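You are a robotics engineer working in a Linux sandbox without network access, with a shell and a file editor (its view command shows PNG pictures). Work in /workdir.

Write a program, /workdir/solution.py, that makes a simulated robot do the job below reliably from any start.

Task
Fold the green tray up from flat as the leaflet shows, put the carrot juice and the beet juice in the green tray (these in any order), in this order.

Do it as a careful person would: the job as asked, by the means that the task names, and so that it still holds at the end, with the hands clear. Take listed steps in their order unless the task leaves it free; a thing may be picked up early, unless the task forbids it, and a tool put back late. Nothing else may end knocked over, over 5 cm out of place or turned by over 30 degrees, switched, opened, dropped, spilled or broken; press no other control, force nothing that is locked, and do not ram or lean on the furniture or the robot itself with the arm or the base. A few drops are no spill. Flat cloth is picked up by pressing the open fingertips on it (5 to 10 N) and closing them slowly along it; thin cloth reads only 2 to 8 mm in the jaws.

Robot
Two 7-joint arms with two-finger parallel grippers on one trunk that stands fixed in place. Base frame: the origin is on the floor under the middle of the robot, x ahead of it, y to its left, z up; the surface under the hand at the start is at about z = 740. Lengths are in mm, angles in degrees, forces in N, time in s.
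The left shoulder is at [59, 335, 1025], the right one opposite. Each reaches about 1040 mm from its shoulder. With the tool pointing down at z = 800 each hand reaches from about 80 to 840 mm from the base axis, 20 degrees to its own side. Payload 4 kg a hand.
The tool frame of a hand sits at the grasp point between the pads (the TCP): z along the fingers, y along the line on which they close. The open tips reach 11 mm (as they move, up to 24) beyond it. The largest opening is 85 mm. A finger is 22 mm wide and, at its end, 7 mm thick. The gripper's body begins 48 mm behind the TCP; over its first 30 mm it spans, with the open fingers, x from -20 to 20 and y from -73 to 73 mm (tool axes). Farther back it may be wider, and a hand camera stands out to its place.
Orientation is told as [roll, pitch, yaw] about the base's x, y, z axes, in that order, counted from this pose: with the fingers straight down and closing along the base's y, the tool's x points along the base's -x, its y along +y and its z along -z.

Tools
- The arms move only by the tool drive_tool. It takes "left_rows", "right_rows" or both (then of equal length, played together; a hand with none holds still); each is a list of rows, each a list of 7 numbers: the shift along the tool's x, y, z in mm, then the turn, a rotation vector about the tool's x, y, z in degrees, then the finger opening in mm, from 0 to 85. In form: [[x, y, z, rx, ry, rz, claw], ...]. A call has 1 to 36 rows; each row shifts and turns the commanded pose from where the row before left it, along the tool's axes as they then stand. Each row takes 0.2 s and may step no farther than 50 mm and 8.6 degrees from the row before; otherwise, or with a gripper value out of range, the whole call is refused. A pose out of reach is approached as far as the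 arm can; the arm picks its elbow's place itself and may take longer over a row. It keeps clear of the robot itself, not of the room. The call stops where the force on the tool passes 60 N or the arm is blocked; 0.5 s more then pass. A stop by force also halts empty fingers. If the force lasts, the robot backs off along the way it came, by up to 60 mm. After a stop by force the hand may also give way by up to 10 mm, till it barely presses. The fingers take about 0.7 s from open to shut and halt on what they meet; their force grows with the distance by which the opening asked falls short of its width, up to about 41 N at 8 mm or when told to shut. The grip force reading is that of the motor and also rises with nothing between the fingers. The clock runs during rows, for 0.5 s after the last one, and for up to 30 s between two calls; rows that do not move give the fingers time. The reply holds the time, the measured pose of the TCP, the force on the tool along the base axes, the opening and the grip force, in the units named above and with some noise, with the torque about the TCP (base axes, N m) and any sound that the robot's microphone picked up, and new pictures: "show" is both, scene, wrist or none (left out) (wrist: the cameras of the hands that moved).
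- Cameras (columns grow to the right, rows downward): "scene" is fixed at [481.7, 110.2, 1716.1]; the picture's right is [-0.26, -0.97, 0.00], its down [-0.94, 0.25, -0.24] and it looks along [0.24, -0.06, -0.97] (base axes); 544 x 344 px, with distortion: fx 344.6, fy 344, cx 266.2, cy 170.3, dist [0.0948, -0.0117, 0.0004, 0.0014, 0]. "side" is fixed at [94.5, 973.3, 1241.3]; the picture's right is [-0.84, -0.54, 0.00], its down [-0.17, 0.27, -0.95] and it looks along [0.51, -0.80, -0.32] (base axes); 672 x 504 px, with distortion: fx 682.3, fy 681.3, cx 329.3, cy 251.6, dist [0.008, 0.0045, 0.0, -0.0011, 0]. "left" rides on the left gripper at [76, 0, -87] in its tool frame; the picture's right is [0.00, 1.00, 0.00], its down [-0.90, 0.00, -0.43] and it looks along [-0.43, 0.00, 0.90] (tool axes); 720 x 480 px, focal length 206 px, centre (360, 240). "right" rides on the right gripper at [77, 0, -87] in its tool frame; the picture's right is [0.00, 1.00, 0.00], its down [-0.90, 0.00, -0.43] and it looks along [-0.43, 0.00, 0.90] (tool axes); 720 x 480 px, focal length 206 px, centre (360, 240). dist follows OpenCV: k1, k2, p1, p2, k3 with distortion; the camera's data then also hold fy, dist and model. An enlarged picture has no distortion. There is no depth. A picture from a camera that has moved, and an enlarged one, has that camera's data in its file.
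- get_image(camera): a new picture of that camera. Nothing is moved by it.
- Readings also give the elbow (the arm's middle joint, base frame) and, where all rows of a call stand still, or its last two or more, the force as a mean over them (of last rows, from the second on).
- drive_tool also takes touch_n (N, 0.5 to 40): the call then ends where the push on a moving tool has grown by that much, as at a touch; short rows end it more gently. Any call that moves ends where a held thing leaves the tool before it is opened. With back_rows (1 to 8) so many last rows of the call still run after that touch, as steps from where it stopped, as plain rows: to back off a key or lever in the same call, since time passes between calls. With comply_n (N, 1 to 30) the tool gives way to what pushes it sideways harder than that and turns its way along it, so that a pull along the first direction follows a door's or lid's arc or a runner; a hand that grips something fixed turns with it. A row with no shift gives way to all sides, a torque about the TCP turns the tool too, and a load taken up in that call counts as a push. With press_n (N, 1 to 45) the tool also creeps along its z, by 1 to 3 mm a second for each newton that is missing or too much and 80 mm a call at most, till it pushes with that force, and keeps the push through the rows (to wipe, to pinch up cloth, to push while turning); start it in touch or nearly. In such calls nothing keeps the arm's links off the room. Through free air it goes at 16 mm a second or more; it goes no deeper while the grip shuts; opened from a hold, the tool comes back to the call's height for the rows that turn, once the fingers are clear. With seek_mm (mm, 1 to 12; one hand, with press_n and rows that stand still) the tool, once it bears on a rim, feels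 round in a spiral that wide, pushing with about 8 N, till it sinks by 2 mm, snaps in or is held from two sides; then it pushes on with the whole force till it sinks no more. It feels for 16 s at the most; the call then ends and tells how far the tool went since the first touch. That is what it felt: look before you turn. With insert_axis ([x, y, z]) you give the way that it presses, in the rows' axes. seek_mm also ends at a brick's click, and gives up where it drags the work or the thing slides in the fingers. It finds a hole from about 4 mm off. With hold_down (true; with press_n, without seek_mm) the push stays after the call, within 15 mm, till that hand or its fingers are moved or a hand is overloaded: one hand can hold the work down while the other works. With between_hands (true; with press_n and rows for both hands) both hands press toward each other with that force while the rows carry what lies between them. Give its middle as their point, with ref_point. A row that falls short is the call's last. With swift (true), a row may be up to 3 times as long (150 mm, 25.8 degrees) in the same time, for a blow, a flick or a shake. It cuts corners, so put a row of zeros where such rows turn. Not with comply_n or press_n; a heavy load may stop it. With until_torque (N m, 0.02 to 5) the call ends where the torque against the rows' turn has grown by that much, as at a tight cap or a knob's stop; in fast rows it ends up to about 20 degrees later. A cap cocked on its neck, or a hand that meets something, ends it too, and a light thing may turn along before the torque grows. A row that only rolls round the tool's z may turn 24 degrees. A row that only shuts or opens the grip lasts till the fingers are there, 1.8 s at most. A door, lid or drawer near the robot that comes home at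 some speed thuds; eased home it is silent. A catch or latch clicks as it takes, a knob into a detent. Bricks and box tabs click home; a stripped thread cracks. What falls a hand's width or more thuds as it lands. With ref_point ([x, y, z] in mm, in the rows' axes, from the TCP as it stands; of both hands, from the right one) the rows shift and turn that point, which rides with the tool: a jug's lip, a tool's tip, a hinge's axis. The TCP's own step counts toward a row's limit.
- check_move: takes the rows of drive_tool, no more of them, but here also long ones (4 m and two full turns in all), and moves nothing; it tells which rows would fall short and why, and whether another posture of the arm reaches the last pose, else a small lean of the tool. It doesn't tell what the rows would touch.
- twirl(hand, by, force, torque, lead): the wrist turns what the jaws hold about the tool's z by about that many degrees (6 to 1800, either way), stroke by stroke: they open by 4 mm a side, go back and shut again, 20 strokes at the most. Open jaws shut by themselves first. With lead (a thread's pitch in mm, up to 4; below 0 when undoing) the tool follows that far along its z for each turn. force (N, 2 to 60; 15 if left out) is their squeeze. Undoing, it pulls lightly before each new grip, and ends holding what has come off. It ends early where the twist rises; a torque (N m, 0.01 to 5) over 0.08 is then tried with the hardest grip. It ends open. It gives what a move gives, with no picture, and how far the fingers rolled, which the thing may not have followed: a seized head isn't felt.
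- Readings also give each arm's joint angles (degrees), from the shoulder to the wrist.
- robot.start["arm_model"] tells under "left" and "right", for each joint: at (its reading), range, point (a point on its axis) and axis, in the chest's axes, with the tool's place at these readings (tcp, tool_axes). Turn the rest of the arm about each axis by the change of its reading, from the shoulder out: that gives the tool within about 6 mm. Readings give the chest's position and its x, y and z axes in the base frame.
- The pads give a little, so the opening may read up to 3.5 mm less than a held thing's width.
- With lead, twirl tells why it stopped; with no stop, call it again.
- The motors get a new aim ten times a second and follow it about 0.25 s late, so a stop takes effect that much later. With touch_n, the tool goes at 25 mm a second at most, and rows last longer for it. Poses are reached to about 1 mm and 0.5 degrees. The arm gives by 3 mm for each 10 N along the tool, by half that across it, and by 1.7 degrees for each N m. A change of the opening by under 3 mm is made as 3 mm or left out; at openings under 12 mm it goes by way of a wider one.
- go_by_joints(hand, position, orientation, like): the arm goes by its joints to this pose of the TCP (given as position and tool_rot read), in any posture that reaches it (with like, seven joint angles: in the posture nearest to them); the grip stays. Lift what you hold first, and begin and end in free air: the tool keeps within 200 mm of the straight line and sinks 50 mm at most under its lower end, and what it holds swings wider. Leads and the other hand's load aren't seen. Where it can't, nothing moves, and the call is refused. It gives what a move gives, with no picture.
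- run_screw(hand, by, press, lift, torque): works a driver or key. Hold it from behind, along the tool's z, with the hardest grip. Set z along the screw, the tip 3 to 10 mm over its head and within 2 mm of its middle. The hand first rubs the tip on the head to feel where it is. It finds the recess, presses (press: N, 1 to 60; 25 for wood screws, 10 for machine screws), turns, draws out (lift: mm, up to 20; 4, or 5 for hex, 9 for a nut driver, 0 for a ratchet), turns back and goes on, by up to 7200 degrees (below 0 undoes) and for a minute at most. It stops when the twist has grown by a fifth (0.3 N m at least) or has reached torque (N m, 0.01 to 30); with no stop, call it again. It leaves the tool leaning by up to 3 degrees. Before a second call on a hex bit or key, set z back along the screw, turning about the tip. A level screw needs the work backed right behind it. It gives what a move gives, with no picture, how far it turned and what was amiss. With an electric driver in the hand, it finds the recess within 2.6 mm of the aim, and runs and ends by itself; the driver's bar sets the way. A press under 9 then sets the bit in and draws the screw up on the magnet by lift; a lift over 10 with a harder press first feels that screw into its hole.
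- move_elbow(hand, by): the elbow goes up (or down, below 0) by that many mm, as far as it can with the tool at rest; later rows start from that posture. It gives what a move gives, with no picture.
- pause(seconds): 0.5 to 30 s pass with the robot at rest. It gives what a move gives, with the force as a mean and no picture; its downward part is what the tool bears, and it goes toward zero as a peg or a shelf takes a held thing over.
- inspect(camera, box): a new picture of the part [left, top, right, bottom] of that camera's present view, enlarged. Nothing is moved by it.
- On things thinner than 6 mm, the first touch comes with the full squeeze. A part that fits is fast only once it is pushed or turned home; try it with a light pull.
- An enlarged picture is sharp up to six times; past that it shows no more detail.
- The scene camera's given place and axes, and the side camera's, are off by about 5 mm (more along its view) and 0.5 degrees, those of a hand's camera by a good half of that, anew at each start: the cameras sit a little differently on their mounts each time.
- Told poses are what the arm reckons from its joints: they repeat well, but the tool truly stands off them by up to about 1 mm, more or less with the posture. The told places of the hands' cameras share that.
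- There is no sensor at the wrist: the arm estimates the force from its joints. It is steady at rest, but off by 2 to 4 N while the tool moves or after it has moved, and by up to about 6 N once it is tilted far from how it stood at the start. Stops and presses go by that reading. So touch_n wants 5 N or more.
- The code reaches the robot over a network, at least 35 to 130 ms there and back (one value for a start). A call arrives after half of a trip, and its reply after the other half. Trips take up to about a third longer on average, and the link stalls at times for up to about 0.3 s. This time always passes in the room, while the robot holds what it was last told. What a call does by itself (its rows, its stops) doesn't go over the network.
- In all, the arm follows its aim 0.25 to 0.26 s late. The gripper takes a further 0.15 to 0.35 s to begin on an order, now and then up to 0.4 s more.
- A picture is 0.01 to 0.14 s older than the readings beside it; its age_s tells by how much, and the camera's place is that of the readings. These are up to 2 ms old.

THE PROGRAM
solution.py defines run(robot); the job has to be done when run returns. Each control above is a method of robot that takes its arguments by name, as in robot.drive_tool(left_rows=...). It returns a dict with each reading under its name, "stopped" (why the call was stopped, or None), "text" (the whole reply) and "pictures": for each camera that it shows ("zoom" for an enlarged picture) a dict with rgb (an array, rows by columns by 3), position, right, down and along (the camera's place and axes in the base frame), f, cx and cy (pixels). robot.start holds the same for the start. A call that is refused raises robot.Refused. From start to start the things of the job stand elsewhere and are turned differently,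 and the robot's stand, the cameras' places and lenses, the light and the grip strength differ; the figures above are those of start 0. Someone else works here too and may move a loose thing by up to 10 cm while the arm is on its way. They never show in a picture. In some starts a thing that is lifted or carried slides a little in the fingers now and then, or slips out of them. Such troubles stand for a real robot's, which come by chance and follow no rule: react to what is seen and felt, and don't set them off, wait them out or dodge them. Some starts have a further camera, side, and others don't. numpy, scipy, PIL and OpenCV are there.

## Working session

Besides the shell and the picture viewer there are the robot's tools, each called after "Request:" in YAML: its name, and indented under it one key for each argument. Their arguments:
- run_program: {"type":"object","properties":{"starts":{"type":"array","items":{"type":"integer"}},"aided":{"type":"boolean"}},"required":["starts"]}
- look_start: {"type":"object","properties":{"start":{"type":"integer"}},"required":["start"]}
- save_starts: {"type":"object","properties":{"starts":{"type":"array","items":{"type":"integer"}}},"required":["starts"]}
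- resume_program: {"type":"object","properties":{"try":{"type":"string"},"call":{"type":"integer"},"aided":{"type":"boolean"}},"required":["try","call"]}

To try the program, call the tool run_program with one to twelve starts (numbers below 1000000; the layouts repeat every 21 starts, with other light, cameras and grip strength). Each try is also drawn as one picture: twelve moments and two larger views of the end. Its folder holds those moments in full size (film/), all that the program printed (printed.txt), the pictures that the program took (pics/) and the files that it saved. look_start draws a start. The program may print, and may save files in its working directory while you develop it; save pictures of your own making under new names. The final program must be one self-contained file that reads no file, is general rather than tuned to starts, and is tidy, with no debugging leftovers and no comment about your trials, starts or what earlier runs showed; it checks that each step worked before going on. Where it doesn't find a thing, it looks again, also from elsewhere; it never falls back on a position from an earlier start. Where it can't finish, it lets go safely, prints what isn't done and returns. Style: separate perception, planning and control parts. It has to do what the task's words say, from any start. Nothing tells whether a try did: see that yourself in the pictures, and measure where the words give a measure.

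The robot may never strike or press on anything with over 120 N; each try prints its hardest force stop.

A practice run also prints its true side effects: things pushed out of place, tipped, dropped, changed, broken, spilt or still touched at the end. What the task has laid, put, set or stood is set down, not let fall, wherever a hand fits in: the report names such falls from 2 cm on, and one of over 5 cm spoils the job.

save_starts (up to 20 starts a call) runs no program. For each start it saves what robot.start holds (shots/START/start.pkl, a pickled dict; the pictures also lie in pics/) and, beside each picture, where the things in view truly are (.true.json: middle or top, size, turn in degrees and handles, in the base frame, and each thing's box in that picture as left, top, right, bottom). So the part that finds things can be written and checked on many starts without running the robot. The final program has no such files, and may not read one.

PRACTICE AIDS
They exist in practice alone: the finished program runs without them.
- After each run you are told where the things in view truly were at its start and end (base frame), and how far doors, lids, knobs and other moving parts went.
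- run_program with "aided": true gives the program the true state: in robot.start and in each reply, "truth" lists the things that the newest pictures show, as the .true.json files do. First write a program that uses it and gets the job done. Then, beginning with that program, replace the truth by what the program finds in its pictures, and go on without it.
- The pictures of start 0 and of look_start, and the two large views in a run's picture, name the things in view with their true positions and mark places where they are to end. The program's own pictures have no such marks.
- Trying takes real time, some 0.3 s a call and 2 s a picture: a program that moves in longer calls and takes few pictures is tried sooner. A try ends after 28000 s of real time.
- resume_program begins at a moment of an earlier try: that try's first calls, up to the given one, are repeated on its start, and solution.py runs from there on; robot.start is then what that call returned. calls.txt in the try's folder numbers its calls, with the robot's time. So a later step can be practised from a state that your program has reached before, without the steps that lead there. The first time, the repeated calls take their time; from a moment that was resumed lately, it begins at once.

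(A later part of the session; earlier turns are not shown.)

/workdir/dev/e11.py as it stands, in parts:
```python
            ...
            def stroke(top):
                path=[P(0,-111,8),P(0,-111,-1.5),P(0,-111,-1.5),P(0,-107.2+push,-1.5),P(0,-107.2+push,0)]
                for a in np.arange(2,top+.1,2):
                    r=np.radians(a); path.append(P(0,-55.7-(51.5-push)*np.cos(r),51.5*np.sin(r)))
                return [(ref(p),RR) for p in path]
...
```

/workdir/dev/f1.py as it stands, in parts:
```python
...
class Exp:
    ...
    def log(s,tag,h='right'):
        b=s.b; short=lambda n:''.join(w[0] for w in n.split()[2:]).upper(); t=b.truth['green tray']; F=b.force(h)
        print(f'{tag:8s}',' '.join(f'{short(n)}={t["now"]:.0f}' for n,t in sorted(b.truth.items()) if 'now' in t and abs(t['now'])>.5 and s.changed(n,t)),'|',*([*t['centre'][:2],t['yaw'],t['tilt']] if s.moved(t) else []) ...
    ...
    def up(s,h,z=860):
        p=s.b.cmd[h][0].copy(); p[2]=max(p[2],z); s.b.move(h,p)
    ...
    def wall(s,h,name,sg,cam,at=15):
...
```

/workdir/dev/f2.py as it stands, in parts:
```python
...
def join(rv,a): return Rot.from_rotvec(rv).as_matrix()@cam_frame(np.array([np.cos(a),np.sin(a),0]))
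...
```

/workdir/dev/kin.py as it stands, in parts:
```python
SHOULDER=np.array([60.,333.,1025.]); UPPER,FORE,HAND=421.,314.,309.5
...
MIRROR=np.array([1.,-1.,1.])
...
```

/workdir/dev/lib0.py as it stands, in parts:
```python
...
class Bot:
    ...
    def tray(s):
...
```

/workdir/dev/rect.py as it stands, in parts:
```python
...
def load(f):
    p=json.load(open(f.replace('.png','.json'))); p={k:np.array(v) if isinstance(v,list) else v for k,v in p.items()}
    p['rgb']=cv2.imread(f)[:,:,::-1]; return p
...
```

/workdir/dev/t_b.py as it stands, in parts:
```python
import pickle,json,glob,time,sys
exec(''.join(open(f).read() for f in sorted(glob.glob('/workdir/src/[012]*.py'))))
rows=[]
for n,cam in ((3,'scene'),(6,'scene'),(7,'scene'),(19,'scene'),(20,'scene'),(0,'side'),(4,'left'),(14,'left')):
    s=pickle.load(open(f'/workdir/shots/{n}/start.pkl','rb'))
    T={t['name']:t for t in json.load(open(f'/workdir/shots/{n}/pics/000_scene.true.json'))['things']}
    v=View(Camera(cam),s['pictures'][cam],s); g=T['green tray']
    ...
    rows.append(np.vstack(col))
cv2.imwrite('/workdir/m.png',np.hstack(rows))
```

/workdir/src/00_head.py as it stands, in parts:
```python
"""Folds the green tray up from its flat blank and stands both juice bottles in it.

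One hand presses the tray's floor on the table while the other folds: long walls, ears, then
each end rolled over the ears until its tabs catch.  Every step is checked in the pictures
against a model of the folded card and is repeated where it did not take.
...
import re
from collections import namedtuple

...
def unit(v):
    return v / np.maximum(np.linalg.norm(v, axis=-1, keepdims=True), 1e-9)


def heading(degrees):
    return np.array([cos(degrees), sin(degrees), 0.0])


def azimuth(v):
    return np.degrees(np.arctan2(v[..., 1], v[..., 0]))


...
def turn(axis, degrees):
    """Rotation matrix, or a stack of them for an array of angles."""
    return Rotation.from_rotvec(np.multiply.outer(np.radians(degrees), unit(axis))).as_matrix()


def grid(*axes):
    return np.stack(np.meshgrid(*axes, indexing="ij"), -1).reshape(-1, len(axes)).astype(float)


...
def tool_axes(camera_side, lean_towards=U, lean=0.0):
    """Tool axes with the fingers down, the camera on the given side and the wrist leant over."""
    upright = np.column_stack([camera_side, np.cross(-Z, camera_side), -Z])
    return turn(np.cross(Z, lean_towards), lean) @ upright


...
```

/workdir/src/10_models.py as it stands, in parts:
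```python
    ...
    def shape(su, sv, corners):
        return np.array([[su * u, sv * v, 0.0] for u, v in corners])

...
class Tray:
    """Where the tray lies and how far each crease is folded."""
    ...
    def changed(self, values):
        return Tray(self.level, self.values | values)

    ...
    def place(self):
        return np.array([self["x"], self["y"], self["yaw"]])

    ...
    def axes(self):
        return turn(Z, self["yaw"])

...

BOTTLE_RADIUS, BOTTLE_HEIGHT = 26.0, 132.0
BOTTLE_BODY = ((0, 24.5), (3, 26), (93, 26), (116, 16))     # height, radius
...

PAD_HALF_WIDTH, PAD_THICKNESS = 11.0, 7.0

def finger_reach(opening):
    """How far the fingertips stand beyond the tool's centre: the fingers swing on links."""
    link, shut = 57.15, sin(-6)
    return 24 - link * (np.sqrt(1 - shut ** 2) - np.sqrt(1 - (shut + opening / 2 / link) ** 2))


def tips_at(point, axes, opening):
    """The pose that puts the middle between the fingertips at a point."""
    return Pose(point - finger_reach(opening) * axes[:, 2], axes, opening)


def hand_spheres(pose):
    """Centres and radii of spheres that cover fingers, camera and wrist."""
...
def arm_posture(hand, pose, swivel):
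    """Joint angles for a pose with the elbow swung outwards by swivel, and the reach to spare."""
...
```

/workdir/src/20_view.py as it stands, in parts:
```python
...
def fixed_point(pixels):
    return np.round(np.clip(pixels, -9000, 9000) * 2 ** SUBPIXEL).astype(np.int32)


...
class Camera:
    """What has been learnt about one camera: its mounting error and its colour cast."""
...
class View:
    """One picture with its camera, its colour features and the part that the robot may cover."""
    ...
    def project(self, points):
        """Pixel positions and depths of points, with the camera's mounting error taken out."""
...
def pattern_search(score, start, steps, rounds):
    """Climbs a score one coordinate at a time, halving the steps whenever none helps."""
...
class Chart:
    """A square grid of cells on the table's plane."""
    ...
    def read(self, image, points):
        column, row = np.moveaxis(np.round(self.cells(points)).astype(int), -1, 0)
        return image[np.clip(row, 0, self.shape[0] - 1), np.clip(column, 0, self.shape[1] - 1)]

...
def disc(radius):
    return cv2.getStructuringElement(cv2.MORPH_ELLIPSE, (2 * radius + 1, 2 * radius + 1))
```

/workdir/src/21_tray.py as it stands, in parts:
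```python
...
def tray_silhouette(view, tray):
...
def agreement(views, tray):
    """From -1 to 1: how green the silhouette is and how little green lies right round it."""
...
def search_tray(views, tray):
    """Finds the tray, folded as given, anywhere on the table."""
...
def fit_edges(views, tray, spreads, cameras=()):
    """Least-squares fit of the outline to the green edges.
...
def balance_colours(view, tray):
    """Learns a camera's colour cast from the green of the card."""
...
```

```bash
cd /workdir; python3 - <<'E'
import re
p='src/10_models.py'; s=open(p).read()
a=s.index('BOTTLE_RADIUS, BOTTLE_HEIGHT'); b=s.index('PAD_HALF_WIDTH, PAD')
s=s[:a]+'''JUICES = ("carrot", "beet")
BOTTLE_RADIUS, BOTTLE_HEIGHT = 26.0, 132.0
BOTTLE_PARTS = {"body": ((0, 24.5), (3, 26), (84, 26)),        # rings as height and radius
                "shoulder": ((84, 26), (93, 26), (116, 16)),
                "cap": ((118, 18.5), (132, 18.5))}


class Bottle(namedtuple("Bottle", "foot axis")):
    @classmethod
    def standing(cls, level, x, y):
        return cls(np.array([x, y, level]), Z)

    @classmethod
    def lying(cls, level, x, y, direction):
        axis = heading(direction)
        return cls(np.array([x, y, level + BOTTLE_RADIUS]) - axis * BOTTLE_HEIGHT / 2, axis)

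    @property
    def upright(self):
        return self.axis[2] > 0.7

    @property
    def middle(self):
        return self.foot + self.axis * BOTTLE_HEIGHT / 2

    def sides(self, angles):
        """Directions square to the axis; for a lying bottle, angle 0 is straight up."""
        return turn(self.axis, angles) @ unit(np.cross(self.axis, np.cross(U if self.upright else Z, self.axis)))

    def surfaces(self):
        """Points on each part."""
        ring = self.sides(np.arange(0, 360, 20))
        return {part: np.vstack([self.foot + height * self.axis + radius * ring for height, radius in rings])
                for part, rings in BOTTLE_PARTS.items()}

    def distance(self, points):
        along = (points - self.middle) @ self.axis
        radial = np.linalg.norm(points - self.middle - along[..., None] * self.axis, axis=-1) - BOTTLE_RADIUS
        axial = np.abs(along) - BOTTLE_HEIGHT / 2
        return np.hypot(radial.clip(0), axial.clip(0)) + np.maximum(radial, axial).clip(None, 0)


'''+s[b:]
open(p,'w').write(s)
E
cat > src/23_bottle.py <<'E'

# ======================================================================== perception: the bottles

def ramp(values, start, end):
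    return np.clip((values - start) / (end - start), 0, 1)


def draw_bottle(view, bottle):
    """The part of a picture round a bottle, and in it the bottle's parts numbered from 1."""
    parts = [(label, *view.project(points)) for label, points in enumerate(bottle.surfaces().values(), 1)]
    size = np.array(view.shape[::-1])
    pixels = np.vstack([pixels for _, pixels, _ in parts])
    low = np.clip(pixels.min(0) - 8, 0, size - 1).astype(int)
    high = np.clip(pixels.max(0) + 8, low + 1, size).astype(int)
    drawing = np.zeros((high - low)[::-1], np.uint8)
    seen_from_foot = (view.position - bottle.middle) @ bottle.axis < 0
    for label, pixels, depth in parts[::-1] if seen_from_foot else parts:
        if depth.min() > 20:
            cv2.fillConvexPoly(drawing, cv2.convexHull(fixed_point(pixels - low)), label, shift=SUBPIXEL)
    return np.s_[low[1]:high[1], low[0]:high[0]], drawing


class BottleView:
    """How well each pixel of a view suits the parts of one juice bottle."""

    def __init__(self, view, juice):
        self.view = view
        redness, yellowness = view.red - view.green, view.green - view.blue
        hue = ramp(yellowness, 0.45, 0.65) if juice == "carrot" else ramp(yellowness, 0.2, 0.0)
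        self.juice = ramp(redness, 0.3, 0.48) * hue
        white = ramp(view.red - view.blue, 0.34, 0.22) * ramp(np.abs(redness), 0.2, 0.1) * ramp(view.green, 4.3, 4.7)
        self.known = ~view.covered | view.woody | (self.juice > 0.5)
        # The body carries a label and mirrors the table, so only juice counts there.
        self.suits = [self.known * suit for suit in
                      (self.juice, 2 * self.juice - 1, 1.2 * white - 0.7 - 1.3 * self.juice)]

    def overlap(self, bottle):
        part, drawing = draw_bottle(self.view, bottle)
        return sum(suit[part][drawing == label].sum() for label, suit in enumerate(self.suits, 1))

    def likeness(self, bottle):
        """Up to 1: juice in the shoulder, a white cap and no juice round them; None if out of sight."""
        part, drawing = draw_bottle(self.view, bottle)
        shoulder, cap = ((drawing == label) & self.known[part] for label in (2, 3))
        around = (cv2.dilate(drawing, disc(6)) > 0) & (cv2.dilate(drawing, disc(2)) == 0)
        if min(shoulder.sum(), cap.sum()) < 25 or (shoulder | cap).sum() < 0.6 * (drawing >= 2).sum():
            return None
        juice = self.juice[part]
        return min(1.3 * juice[shoulder].mean(), 0.7 + self.suits[2][part][cap].mean(), 1) - 3 * juice[around].mean()


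def likeness(sights, bottle):
    values = [value for value in (sight.likeness(bottle) for sight in sights) if value is not None]
    return sum(values) / (len(values) + 0.2)


def fit_bottle(sights, bottle, step=6.0):
    """Moves a standing or lying bottle till it fits the pictures best."""
    x, y, z = bottle.middle
    if bottle.upright:
        build, start = partial(Bottle.standing, bottle.foot[2]), (x, y)
    else:
        build, start = partial(Bottle.lying, z - BOTTLE_RADIUS), (x, y, azimuth(bottle.axis))
    best, _ = pattern_search(lambda v: sum(s.overlap(build(*v)) for s in sights), start, [step] * len(start), 4)
    return build(*best)


def juice_patches(sights, table, height):
    """Middles of the patches of the juice's colour, taken to be at this height over the table."""
    chart = Chart(table.level + height, 4.0)
    near = (table.inside(chart.points) > -20) & (np.linalg.norm(chart.points[..., :2], axis=-1) < 1080)
    middles = []
    for sight in sights:
        patches = cv2.dilate(((chart.lay(sight.view, sight.juice) > 0.5) & near).astype(np.uint8), disc(2))
        _, _, sizes, centres = cv2.connectedComponentsWithStats(patches)
        for size, (column, row) in zip(sizes[1:, cv2.CC_STAT_AREA] * chart.cell ** 2, centres[1:]):
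            middle = chart.points[int(row), int(column), :2]
            if 700 < size < 16000 and all(np.linalg.norm(middle - other) > 20 for other in middles):
                middles.append(middle)
    return middles


def search_bottle(sights, table, upright):
    """The likeliest standing or lying bottle on the table, or None."""
    found = []
    for middle in juice_patches(sights, table, 92 if upright else 35):
        if upright:
            guesses = [Bottle.standing(table.level, *(middle + shift)) for shift in grid([-14, 0, 14], [-14, 0, 14])]
        else:
            guesses = [Bottle.lying(table.level, *(middle + shift * heading(direction)[:2]), direction)
                       for direction, shift in grid(np.arange(0, 360, 20), [-25, 5, 45])]
        guess = max(guesses, key=lambda bottle: sum(sight.overlap(bottle) for sight in sights))
        if likeness(sights, guess) > -0.1:
            found.append(fit_bottle(sights, guess))
    best = max(found, key=partial(likeness, sights), default=None)
    return best if best and likeness(sights, best) > 0.35 else None
E
sed -i 's/^from collections import namedtuple/from collections import namedtuple\nfrom functools import partial/' src/00_head.py
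cat > src/22_table.py <<'E'

# ======================================================================== perception: the table

class Table:
    """The table's top and what stands on it, from a picture of the scene camera."""

    def __init__(self, view, tray):
        self.level = tray.level
        self.chart = chart = Chart(tray.level, 3.0)
        self.view = view
        card = cv2.dilate(chart.lay(view, tray_silhouette(view, tray)).astype(np.uint8), disc(3))
        seen = chart.lay(view, view.covered, 1.0) == 0
        wood = self.wood_like(seen & (cv2.dilate(card, disc(10)) > card))
        wood = cv2.morphologyEx(wood.astype(np.uint8), cv2.MORPH_OPEN, disc(3))
        _, labels = cv2.connectedComponents(wood | card)
        wood[labels != chart.read(labels, tray.origin)] = 0
        self.edges = self.near_edges(wood)
        far = np.linalg.norm(chart.points - tray.origin, axis=-1) > 260
        self.things = (self.inside(chart.points) > 12) & (wood == 0) & (card == 0) & (seen | far)
        self.leave_out([])

    def wood_like(self, beside):
        """Cells of the colour that prevails beside the tray."""
        view = self.view
        warmth, tint, red = (cv2.GaussianBlur(self.chart.lay(view, image), (0, 0), 1.0) for image in
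                             (view.red - view.blue, view.red + view.blue - 2 * view.green, view.logs[..., 0]))
        usual = np.percentile(warmth[beside], 60)
        slack = np.where(red > np.log(245), 0.22, 0.075)        # overexposed wood looks paler
        return (warmth > usual - slack) & (warmth < usual + 0.25) & (np.abs(tint - np.median(tint[beside])) < 0.12)

    def near_edges(self, wood):
        """Outward normal and offset of the two edges that meet in the corner nearest the robot."""
        points = self.chart.points[wood > cv2.erode(wood, disc(1))]

        def edge(direction):
            offsets = points @ heading(direction)
            bins = np.arange(offsets.max() - 150, offsets.max() + 1, 1.5)
            support = (np.abs(offsets - bins[:, None]) < 3).sum(1) - 0.5 * (offsets > bins[:, None] + 6).sum(1)
            return support.max(), heading(direction), bins[support.argmax()]

        front = max(np.arange(150, 240, 1.0), key=lambda a: edge(a)[0] + edge(a - 90)[0])
        return [edge(front)[1:], edge(front - 90)[1:]]

    def leave_out(self, bottles):
        """Works out the distance to the things without these bottles, which are tracked by themselves."""
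        mask = np.zeros(self.view.shape, np.uint8)
        for bottle in bottles:
            part, drawing = draw_bottle(self.view, bottle)
            mask[part] |= drawing
        self.things &= cv2.dilate(self.chart.lay(self.view, mask > 0), disc(5)) == 0
        things = cv2.morphologyEx(self.things.astype(np.uint8), cv2.MORPH_OPEN, disc(2))
        outside, inside = (cv2.distanceTransform(m, cv2.DIST_L2, 5) for m in (1 - things, things))
        self.distances = (outside - inside) * self.chart.cell

    def inside(self, points):
        """How far points lie within the table's near edges."""
        return np.minimum(*[offset - points @ normal for normal, offset in self.edges])

    def distance(self, points):
        """Distance to the things, taken to be 80 mm high at their rims and to rise steeply to 280 mm."""
        aside, height = self.chart.read(self.distances, points), points[..., 2] - self.level
        return np.maximum(np.maximum(aside, height - 280), (height - 80 + 2 * aside) / np.sqrt(5))
E
cat > dev/t_scene.py <<'E'
import pickle,json,glob,time,sys
exec(''.join(open(f).read() for f in sorted(glob.glob('/workdir/src/[012]*.py'))))
ims=[]
for n in range(21):
    s=pickle.load(open(f'/workdir/shots/{n}/start.pkl','rb'))
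    T={t['name']:t for t in json.load(open(f'/workdir/shots/{n}/pics/000_scene.true.json'))['things']}
    v=View(Camera('scene'),s['pictures']['scene'],s)
    tr=search_tray([v],Tray(740.,{'x':0,'y':0,'yaw':-90.})); balance_colours(v,tr); tr=fit_edges([v],tr,dict.fromkeys(PLACE,10.)); t1=time.time()
    tb=Table(v,tr); g=T['green tray']; e=tr.place[:2]-g['centre'][:2]
    out=''; bs=[]
    for j in JUICES:
        sg=[BottleView(v,j)]; b=search_bottle(sg,tb,True); b2=search_bottle(sg,tb,False)
        if b: out+=f' {j} {likeness(sg,b):.2f} {np.round(b.foot[:2]-T[j+" juice"]["centre"][:2]-e)}'; bs.append(b)
        else: out+=f' {j} none'
        if b2: out+=f' lie {likeness(sg,b2):.2f}'
    tb.leave_out(bs)
    print(n,round(agreement([v],tr),2),out,round(time.time()-t1,1))
    im=np.dstack([tb.chart.lay(v,s['pictures']['scene']['rgb'][...,k]) for k in(2,1,0)])
    im[tb.distances<0]=im[tb.distances<0]*.5+[0,0,127]; im[np.abs(tb.inside(tb.chart.points))<3]=(255,0,0)
    im=im[::-1,::-1][30:360,70:400].astype(np.uint8).copy(); cv2.putText(im,str(n),(3,20),0,.7,(0,255,255),2); ims.append(cv2.resize(im,(220,220),interpolation=cv2.INTER_AREA))
cv2.imwrite('/workdir/m.png',np.vstack([np.hstack(ims[i:i+7]) for i in range(0,21,7)]))
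E
python3 dev/t_scene.py
```

```text
0 0.96  carrot 0.74 [-1. -1.] lie 0.49 beet 0.62 [2. 1.] lie 0.59 0.3
1 0.97  carrot 0.81 [0. 0.] lie 0.65 beet 0.67 [ 1. -3.] lie 0.56 0.3
2 0.98  carrot 0.82 [-0.  2.] lie 0.61 beet 0.75 [-0. -1.] lie 0.36 0.3
3 0.98  carrot 0.64 [-0. -1.] lie 0.50 beet 0.60 [-2. -1.] lie 0.52 0.2
4 0.96  carrot 0.80 [-1. -2.] lie 0.60 beet 0.73 [-1. -2.] lie 0.60 0.2
5 0.96  carrot 0.77 [-2. -1.] lie 0.57 beet 0.41 [0. 1.] lie 0.35 0.3
6 0.98  carrot 0.65 [ 5. -1.] lie 0.53 beet 0.74 [ 1. -1.] lie 0.60 0.3
7 0.98  carrot 0.83 [0. 0.] lie 0.67 beet 0.72 [2. 2.] lie 0.57 0.2
8 0.97  carrot 0.77 [-1.  1.] lie 0.69 beet 0.57 [-0.  4.] lie 0.45 0.2
9 0.97  carrot 0.82 [1. 2.] lie 0.60 beet 0.73 [-1.  1.] lie 0.67 0.3
10 0.97  carrot 0.79 [-2. -1.] lie 0.57 beet 0.66 [-1.  1.] lie 0.57 0.3
11 0.98  carrot 0.80 [ 1. -1.] lie 0.57 beet 0.69 [-1. -2.] lie 0.60 0.4
12 0.96  carrot 0.74 [1. 0.] beet 0.63 [-1.  0.] lie 0.52 0.3
13 0.98  carrot 0.79 [ 0. -1.] lie 0.56 beet 0.74 [-2. -2.] lie 0.56 0.2
14 0.98  carrot 0.82 [-1. -1.] lie 0.55 beet 0.65 [ 0. -1.] lie 0.50 0.3
15 0.97  carrot 0.71 [4. 0.] lie 0.54 beet 0.75 [ 1. -3.] lie 0.65 0.2
16 0.96  carrot 0.74 [ 1. -1.] lie 0.56 beet 0.75 [-2. -4.] lie 0.58 0.3
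17 0.97  carrot 0.70 [2. 2.] lie 0.67 beet 0.68 [0. 1.] lie 0.64 0.2
18 0.98  carrot 0.72 [3. 1.] lie 0.59 beet 0.65 [ 2. -2.] lie 0.68 0.4
19 0.98  carrot 0.71 [3. 4.] lie 0.57 beet 0.67 [2. 1.] lie 0.57 0.2
20 0.96  carrot 0.82 [-1. -1.] lie 0.64 beet 0.67 [1. 1.] lie 0.56 0.4
```

View /workdir/m.png

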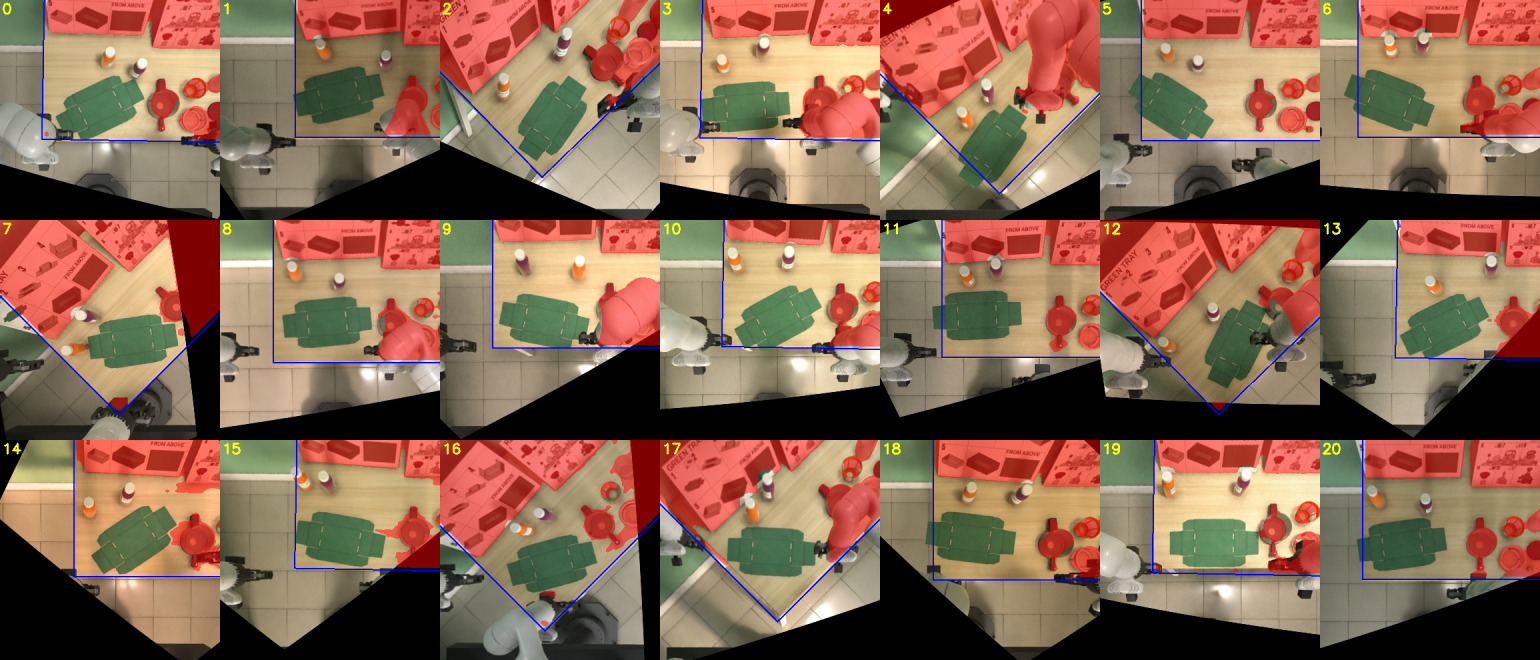

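```bash
cd /workdir; cat > src/30_steps.py <<'E'

# ======================================================================== planning: the folding steps
# All poses here are in the tray's frame; side +1 is its right end or its far wall.

Stroke = namedtuple("Stroke", "poses pace limit", defaults=[np.inf])    # mm a row; upward force that ends the step
Grip = namedtuple("Grip", "hand pose depth")                            # a hand that presses the floor down
Stance = namedtuple("Stance", "hand axes holder")


def hand_at(side):
    return HANDS[side > 0]


def end_holder(side):
    """The other hand presses the floor with parted fingers, leaning away from the end at this side."""
    return Grip(hand_at(-side), tips_at(-35 * side * U, tool_axes(side * U, -side * U, 25), 30), 7)


class Flap:
    """Poses of the fingers that push a flap which is hinged on the floor."""

    def __init__(self, crease, outward, length, axes):
        self.crease, self.outward, self.length, self.axes = crease, outward, length, axes

    def at(self, out, height):
        """The pads' leading edge this far outside the crease and this high."""
        return tips_at(self.crease + (out + PAD_HALF_WIDTH) * self.outward + height * Z, self.axes, 20)

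    def arc(self, width, height, angles):
        return [self.at(width * cos(a), height * sin(a)) for a in angles]

    def prise(self, push, attempt):
        """Presses against the flap's edge and lifts it by friction, twice, to get under it."""
        outside = self.length + 3.5 + attempt
        strokes = [Stroke([self.at(outside + 1.5, 70), self.at(outside + 1.5, 8)], 30, 15)]
        for depth in (push - 1, push):
            strokes += [Stroke([self.at(outside, 6)] + [self.at(outside, -1.5)] * 2
                               + [self.at(self.length - depth, -1.5)], 3),
                        Stroke([self.at(self.length - depth, 4.5)], 2)]
        return strokes


class RaiseWall:
    """Folds a long wall well past upright, so that it springs back to upright."""

    def __init__(self, side):
        self.side, self.key = side, ("wall", side)
        self.name = f"raise the {'far' if side > 0 else 'near'} wall"
        self.result = {self.key: 87.0}
        self.outcomes = [[{self.key: angle} for angle in range(0, 130, 6)]] + [
            [{("ear", end, side): angle} for angle in range(-70, 31, 10)] for end in (-1, 1)]

    def done(self, tray):
        return tray[self.key] > 81

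    def stances(self):
        for end in (1, -1):
            hold = tips_at(np.array([-28 * end, -21 * self.side, 0]), tool_axes(-V, -end * U, 35), 0)
            for camera in (-V, V):
                yield Stance(hand_at(end), tool_axes(camera), Grip(hand_at(-end), hold, 10))

    def strokes(self, stance, attempt):
        along = 20 * U if stance.hand == "right" else -20 * U
        flap, push = Flap(along + self.side * HALF_WIDTH * V, self.side * V, WALL, stance.axes), 4 + min(attempt, 2)
        upright = [flap.at((WALL - push) * cos(a), 51 * sin(a) - (a - 35) / 4) for a in range(35, 91, 5)]
        over = [flap.at(41 * cos(a), 41 * sin(a) + 1 - cos(a)) for a in range(100, 171, 10)]
        return flap.prise(push, attempt) + [
            Stroke(flap.arc(WALL - push, 51, np.arange(8, 30, 3.3)), 3.2),
            Stroke(upright + over, 8),
            Stroke([flap.at(-42, -5)], 4),
            Stroke(over[:2:-1], 12),
            Stroke(over[2::-1] + [flap.at(8, 40)], 3),
            Stroke([flap.at(20, 45), flap.at(25, 90)], 15)]


class TurnEar:
    """Sweeps an ear inwards, well past square, with the shut fingers."""

    def __init__(self, end, side):
        self.end, self.side, self.key = end, side, ("ear", end, side)
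        self.name = f"turn in the {'far' if side > 0 else 'near'} {hand_at(end)} ear"
        self.result = {self.key: 82.0}
        self.outcomes = [[{self.key: angle} for angle in range(-70, 91, 8)]]

    def done(self, tray):
        return tray[self.key] > 60

    def stances(self):
        for camera in (-V, V):
            yield Stance(hand_at(self.end), tool_axes(camera), end_holder(self.end))

    def strokes(self, stance, attempt):
        hinge = np.array([self.end * EAR_CREASE, self.side * (HALF_WIDTH + 1), 0])

        def behind(angle, height=12.0, gap=1.0):
            ear, face = (self.end * cos(a) * U - self.side * sin(a) * V for a in (angle, angle + 90))
            pad = np.abs(face @ stance.axes[:, :2]) @ [PAD_HALF_WIDTH, PAD_THICKNESS]
            return tips_at(hinge + 33 * ear - (pad + gap) * face + height * Z, stance.axes, 0)

        start, finish = -55 - 8 * min(attempt, 2), 150 + 5 * min(attempt, 2)
        return [Stroke([behind(start, 80, 9), behind(start, gap=9)], 20, 12),
                Stroke([behind(a) for a in np.linspace(start, finish, 18)], 10),
                Stroke([behind(a) for a in np.linspace(finish, 60, 9)] + [behind(55, 90)], 15)]


def end_shape(end, outer, top, inner):
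    return {("outer", end): outer, ("top", end): top, ("inner", end): inner}


class EndStep:
    """What the two steps at an end have in common."""

    def __init__(self, end, verb, shape):
        self.end = end
        self.name = f"{verb} the {hand_at(end)} end"
        self.result = end_shape(end, *shape)
        bends = ((0, 0), (10, 10), (25, 20), (50, 5), (45, 45), (80, 10), (70, 70), (87, 92))
        self.outcomes = [[end_shape(end, outer, *bend) for outer in range(0, 91, 10) for bend in bends]]

    def angles(self, tray):
        return np.array([tray[kind, self.end] for kind in ("outer", "top", "inner")])


class RaiseEnd(EndStep):
    """Bends an end flap up, so that it stays raised."""

    def __init__(self, end):
        super().__init__(end, "raise", (42.0, 10.0, 10.0))

    def done(self, tray):
        outer, _, inner = np.cumsum(self.angles(tray))
        return 52 * sin(outer) + 54 * sin(inner) > 66 or inner > 110

    def stances(self):
        for camera in (-U, U):
            yield Stance(hand_at(self.end), tool_axes(self.end * camera), end_holder(self.end))

    def strokes(self, stance, attempt):
        flap, push = Flap(self.end * HALF_LENGTH * U, self.end * U, END_FLAP, stance.axes), 3.3 + min(attempt, 2)
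        return flap.prise(push, attempt) + [
            Stroke(flap.arc(END_FLAP - push, 106, np.arange(3.8, 20.1, 1.6)), 3.2),
            Stroke(flap.arc(END_FLAP - push, 104, range(22, 51, 2)), 4),
            Stroke([flap.at(50, 86), flap.at(30, 86), flap.at(10, 82), flap.at(-3, 82)], 7),
            Stroke([flap.at(50, 70), flap.at(90, 65), flap.at(100, 120)], 20)]


class RollEnd(EndStep):
    """One finger rolls the raised flap over the ears; both then pinch it till its tabs catch."""

    def __init__(self, end):
        super().__init__(end, "lock", (89.0, 87.0, 92.0))

    def done(self, tray):
        outer, top, inner = self.angles(tray)
        return outer > 80 and top + inner > 150

    def stances(self):
        for camera in (-V, V):
            yield Stance(hand_at(self.end), tool_axes(camera), end_holder(self.end))

    def strokes(self, stance, attempt):
        def at(inner, height, opening=36):
            """The inner finger's pad this far from the tray's middle."""
            return tips_at(self.end * (inner + opening / 2) * U + height * Z, stance.axes, opening)

        over = [at(95 - 34 * sin(a), 55 + 34 * cos(a)) for a in range(15, 91, 15)]
        pinch = [(63, 25, 30), (69, 21, 24), (75, 18, 18), (86, 17, 7)]
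        return [Stroke([at(185, 120), at(185, 68)], 30, 12),
                Stroke([at(160, 75), at(130, 82), at(97, 84)], 17),
                Stroke(over, 10, 15),
                *[Stroke([at(inner, height)], 4, 15) for inner, height in ((59, 46), (57, 38), (57, 32))],
                *[Stroke([at(*place)] * 3, 6, 22) for place in pinch],
                Stroke([at(77, 17, 21)] * 4 + [at(77, 90, 21)], 25)]


def folding_steps():
    """The leaflet's order: long walls, ears, then the ends."""
    return ([RaiseWall(side) for side in (-1, 1)] + [TurnEar(end, side) for end in (1, -1) for side in (-1, 1)]
            + [step(end) for end in (-1, 1) for step in (RaiseEnd, RollEnd)])
E
cat > src/31_room.py <<'E'

# ======================================================================== planning: reach and room
# A margin is the least of the mm of reach, degrees of joint travel and mm of room to spare.

AMPLE, ENOUGH = 14.0, 4.0
SWIVELS = (25.0, 12.0, 38.0)


def stacked(poses):
    return Pose(np.array([p.point for p in poses]), np.array([p.axes for p in poses]), max(p.opening for p in poses))


def placed(route, origins, axes):
    """A stacked route in the tray's frame as it lies in the base frame for each of many places."""
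    return Pose(origins[:, None] + route.point @ axes.swapaxes(1, 2), axes[:, None] @ route.axes, route.opening)


def arm_margins(hand, route):
    """For each swivel of the elbow, the arm's margin along a stacked route."""
    margins = []
    for rank, swivel in enumerate(SWIVELS):
        joints, reach = arm_posture(hand, route, swivel)
        travel = (JOINT_LIMITS - np.abs(joints)).min(-1) - 6 - 2 * rank
        wraps = np.ptp(joints[..., 6], axis=-1) > 200
        margins.append(np.minimum(np.minimum(travel, reach).min(-1) - 100 * wraps, 2 * AMPLE - rank))
    return np.array(margins)


def margin(hand, route, obstacles):
    centres, radii = hand_spheres(route)
    room = np.min([(obstacle.distance(centres) - radii).min((-1, -2)) for obstacle in obstacles], 0)
    return np.minimum(arm_margins(hand, route).max(0), room)


def within_reach(hand, pose):
    """The pose, drawn level towards the shoulder if it lies too far out."""
    inwards = unit((SHOULDER * MIRROR[hand] - pose.point) * [1, 1, 0])
    for _ in range(40):
        if arm_posture(hand, pose, SWIVELS[0])[1] > AMPLE:
            break
        pose = pose._replace(point=pose.point + 5 * inwards)
    return pose


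def outermost(poses):
    """Those poses of a route that lie farthest out, low and high, in eight directions."""
    points = np.array([pose.point for pose in poses])
    directions = [heading(a) + rise * Z for a, rise in grid(np.arange(0, 360, 45), [-0.3, 0.3])]
    chosen = []
    for index in sorted({int((points @ direction).argmax()) for direction in directions}):
        if all(np.linalg.norm(points[index] - points[other]) > 12 for other in chosen):
            chosen.append(index)
    return [poses[index] for index in chosen]


def work_route(step, stance):
    return outermost([pose for stroke in step.strokes(stance, 0) for pose in stroke.poses])


def slide_grips():
    """Open fingers that press on the floor's middle."""
    return [Grip(hand, tips_at(np.zeros(3), tool_axes(camera), 85), 4) for camera in (-V, V) for hand in HANDS]


class Sites:
    """Many places for the tray at once, rated for the work that is to be done there."""

    def __init__(self, places, table, obstacles):
        self.places, self.table, self.obstacles = places, table, obstacles
        self.origins = np.column_stack([places[:, :2], np.full(len(places), table.level)])
        self.axes = turn(Z, places[:, 2])

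    def only(self, keep):
        return Sites(self.places[keep], self.table, self.obstacles)

    def points(self, points):
        return self.origins[:, None] + np.asarray(points) @ self.axes.swapaxes(1, 2)

    def hand_margin(self, hand, poses):
        return margin(hand, placed(stacked(poses), self.origins, self.axes), self.obstacles)

    def card_room(self, tray):
        rim = self.points(tray.rim(20.0))
        return np.min([obstacle.distance(rim).min(-1) for obstacle in self.obstacles], 0)

    def footing(self):
        return self.table.inside(self.points(PANELS["floor"].outline)).min(-1)

    def stance_margin(self, step, stance):
        margins = [self.hand_margin(stance.hand, work_route(step, stance)),
                   self.hand_margin(stance.holder.hand, [stance.holder.pose])]
        scraping = [p.point for stroke in step.strokes(stance, 0) for p in stroke.poses
                    if p.point[2] < finger_reach(p.opening) and np.hypot(*p.point[:2]) > HALF_LENGTH]
        if scraping:        # the fingers must not catch on the table's edge
            inside = self.table.inside(self.points(scraping))
            margins.append(np.maximum(inside.min(-1) + 8, -inside.max(-1) - PAD_HALF_WIDTH - 2))
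        return np.min(margins, 0)

    def stance_margins(self, step):
        """One row for each of the step's stances; earlier ones are slightly preferred."""
        return np.array([np.minimum(self.stance_margin(step, stance), AMPLE) - 0.3 * rank
                         for rank, stance in enumerate(step.stances())])


def site_of(tray, table, obstacles):
    return Sites(tray.place[None], table, obstacles)


def choose_stance(step, site):
    margins = site.stance_margins(step)[:, 0]
    return list(step.stances())[margins.argmax()], margins.max()


def choose_slide(steps, tray, table, obstacles):
    """Where to slide the tray for the next steps and with which grip; None to leave it.

    A place is rated by the margin of the next step; what later steps lack there, which would
    call for a further slide, and the length of the slide count against it.
    """
    here = site_of(tray, table, obstacles)
    shifts = grid(np.arange(-180, 181, 12), np.arange(-180, 181, 12), np.arange(-60, 61, 10))
    sites = Sites(tray.place + shifts, table, obstacles)
    sites = sites.only((np.abs(sites.places[:, 2] + 90) < 65) & (np.hypot(*shifts[:, :2].T) < 190)
                       & (np.abs(sites.places[:, 1]) < 220) & (np.abs(sites.places[:, 0] - 540) < 150)
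                       & (sites.footing() > ENOUGH) | ~shifts.any(1))
    room = min(here.card_room(tray)[0] - 2, 10)
    for share in (1, 0.75, 0.5, 0.25, 0.1):
        way = Sites(tray.place + share * (sites.places - tray.place), table, obstacles)
        sites = sites.only(way.card_room(tray) > room)
    grips = slide_grips()
    slides = np.array([np.minimum(here.hand_margin(grip.hand, [grip.pose]), sites.hand_margin(grip.hand, [grip.pose]))
                       for grip in grips]).clip(None, AMPLE)
    moves = (sites.places - tray.place) * [1, 1, 2]
    moved = moves.any(1)
    rating = np.where(moved, np.minimum(slides.max(0), ENOUGH) - ENOUGH - 2 - np.linalg.norm(moves, axis=1) / 60, 0)
    rating += np.minimum(sites.footing(), AMPLE) / 4
    alive = np.ones(len(rating), bool)
    for order, step in enumerate(steps):
        margins = sites.only(alive).stance_margins(step).max(0)
        lack = AMPLE - margins + 2 * np.maximum(ENOUGH - margins, 0)
        rating[alive] -= lack if order == 0 else np.minimum(lack, 20) * 0.6 * 0.9 ** order
        alive &= rating > rating[alive].max() - 40
    best = np.flatnonzero(alive)[rating[alive].argmax()]
    return (sites.places[best], grips[slides[:, best].argmax()]) if moved[best] else None
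E
cat > dev/t_plan.py <<'E'
import pickle,json,glob,time,sys
exec(''.join(open(f).read() for f in sorted(glob.glob('/workdir/src/[0123]*.py'))))
np.set_printoptions(precision=0,suppress=True,linewidth=200)
for n in (map(int,sys.argv[1:]) if sys.argv[1:] else range(21)):
    s=pickle.load(open(f'/workdir/shots/{n}/start.pkl','rb'))
    v=View(Camera('scene'),s['pictures']['scene'],s)
    tr=search_tray([v],Tray(740.,{'x':0,'y':0,'yaw':-90.})); balance_colours(v,tr); tr=fit_edges([v],tr,dict.fromkeys(PLACE,10.))
    tb=Table(v,tr); tb.things&=tb.chart.lay(v,v.covered)==0
    bs=[search_bottle([BottleView(v,j)],tb,True) for j in JUICES]; tb.leave_out(bs); ob=[tb,*bs]
    steps=folding_steps(); out=f'{n} {tr.place}'; t=time.time()
    for i,st in enumerate(steps):
        stance,m=choose_stance(st,site_of(tr,tb,ob))
        if i==0 or m<ENOUGH+2:
            sl=choose_slide(steps[i:],tr,tb,ob)
            if sl: tr=tr.changed(dict(zip(PLACE,sl[0]))); out+=f' ->{tr.place}{sl[1].hand[0]}'
            stance,m=choose_stance(st,site_of(tr,tb,ob))
        c=stance.axes[:,0]; out+=f' {stance.hand[0]}{"+" if c.sum()>0 else "-"}{m:.0f}'
        tr=tr.changed(st.result)
    print(out,f'{time.time()-t:.0f}s',flush=True)
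E
python3 dev/t_plan.py
```

```text
0 [622.  36. -65.] ->[550.  60. -95.]l r-14 r-14 r-14 r-14 l-14 l-14 l+14 l-14 r-14 r-14 1s
1 [678. -48. -76.] ->[570. -96. -86.]r r-14 r-14 r-14 r-14 l-14 l-14 l+14 l-14 r-14 r-14 1s
2 [573. -20. -35.] ->[561. -32. -45.]l r+14 r+14 r+14 r+14 l-14 l-14 l+14 l-14 r-14 r+14 1s
3 [626. 101. -85.] ->[566.  77. -95.]l r-14 l-13 r-14 r-14 l-14 l-14 l+14 l-14 r-14 r-14 1s
4 [446. -20. -35.] ->[410. -56. -65.]l l-13 l-13 r-12 r-14 l-14 l-14 l+10 l-14 r-14 r+14 0s
5 [ 629.  168. -122.] ->[ 593.  156. -142.]l l+13 r-14 r-14 r-14 l-14 l-14 l+14 l-14 r-14 r-14 1s
6 [ 654.  174. -111.] ->[558. 138. -91.]l r-14 l-13 r-14 r-14 l-14 l-14 l+14 l-14 r-14 r-14 1s
7 [ 561. -113.  -81.] ->[ 465. -101.  -71.]l r-13 r-14 r-14 r-14 l-14 l-9 l+14 l-14 r-13 r+14 1s
8 [645.   4. -85.] ->[549. -44. -85.]l r-14 r-14 r-14 r-14 l-14 l-14 l+14 l-14 r-14 r-14 1s
9 [ 650.   17. -101.] ->[602.  77. -91.]l r-9 l-9 r-14 r-12 l-14 l-14 l+14 l-14 r-14 r-14 1s
10 [664. -45. -62.] ->[604.  75. -92.]l r-9 l-10 r-14 r-12 l-14 l-14 l+14 l-14 r-14 r-14 1s
11 [676.  50. -87.] ->[568.  86. -97.]l r-14 l-13 r-14 r-14 l-14 l+14 l+14 l+14 r-14 r-14 1s
12 [ 547. -130.  -26.] ->[ 523. -154.  -66.]l r-14 r+14 r+14 r+14 l-14 l-14 l+14 l-14 r-14 r+14 1s
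13 [629. -74. -64.] ->[593. -74. -44.]l r+14 l-13 r+8 ->[581. -26. -84.]l r-14 l-14 l-14 l+14 l-14 r-14 r-14 1s
14 [ 656. -116.  -56.] ->[608. -68. -46.]r r+14 l-13 r+14 ->[596. -20. -86.]l r-14 l-14 l-14 l+14 l-14 r-14 r-14 1s
15 [ 660.  -54. -100.] ->[ 600.   -6. -100.]l l-10 r-8 r-14 r-14 l-14 l+14 l+14 l+14 r-14 r-14 0s
16 [550. -18. -75.] ->[562.  66. -75.]l r-4 ->[538.   6. -85.]l r-14 r-14 r-14 l-10 l-13 l+14 l-14 r-14 r-14 1s
17 [603. -15. -93.] ->[567. -75. -83.]l r-14 r-14 r-14 r-14 l-14 l-14 l+14 l-14 r-14 r+14 2s
18 [665.  79. -97.] ->[557.  79. -97.]l r-14 l-13 r-14 r-14 l-14 l-14 l+14 l-14 r-14 r-14 1s
19 [642. -27. -90.] ->[630.  21. -60.]l r+14 l-11 r+14 ->[618.  21. -90.]l r-14 l-14 l-14 l+14 l-14 r-14 r-14 1s
20 [635. 118. -82.] ->[563. 118. -92.]l r-14 l-13 r-14 r-14 l-14 l-14 l+14 l-14 r-14 r-14 1s
```

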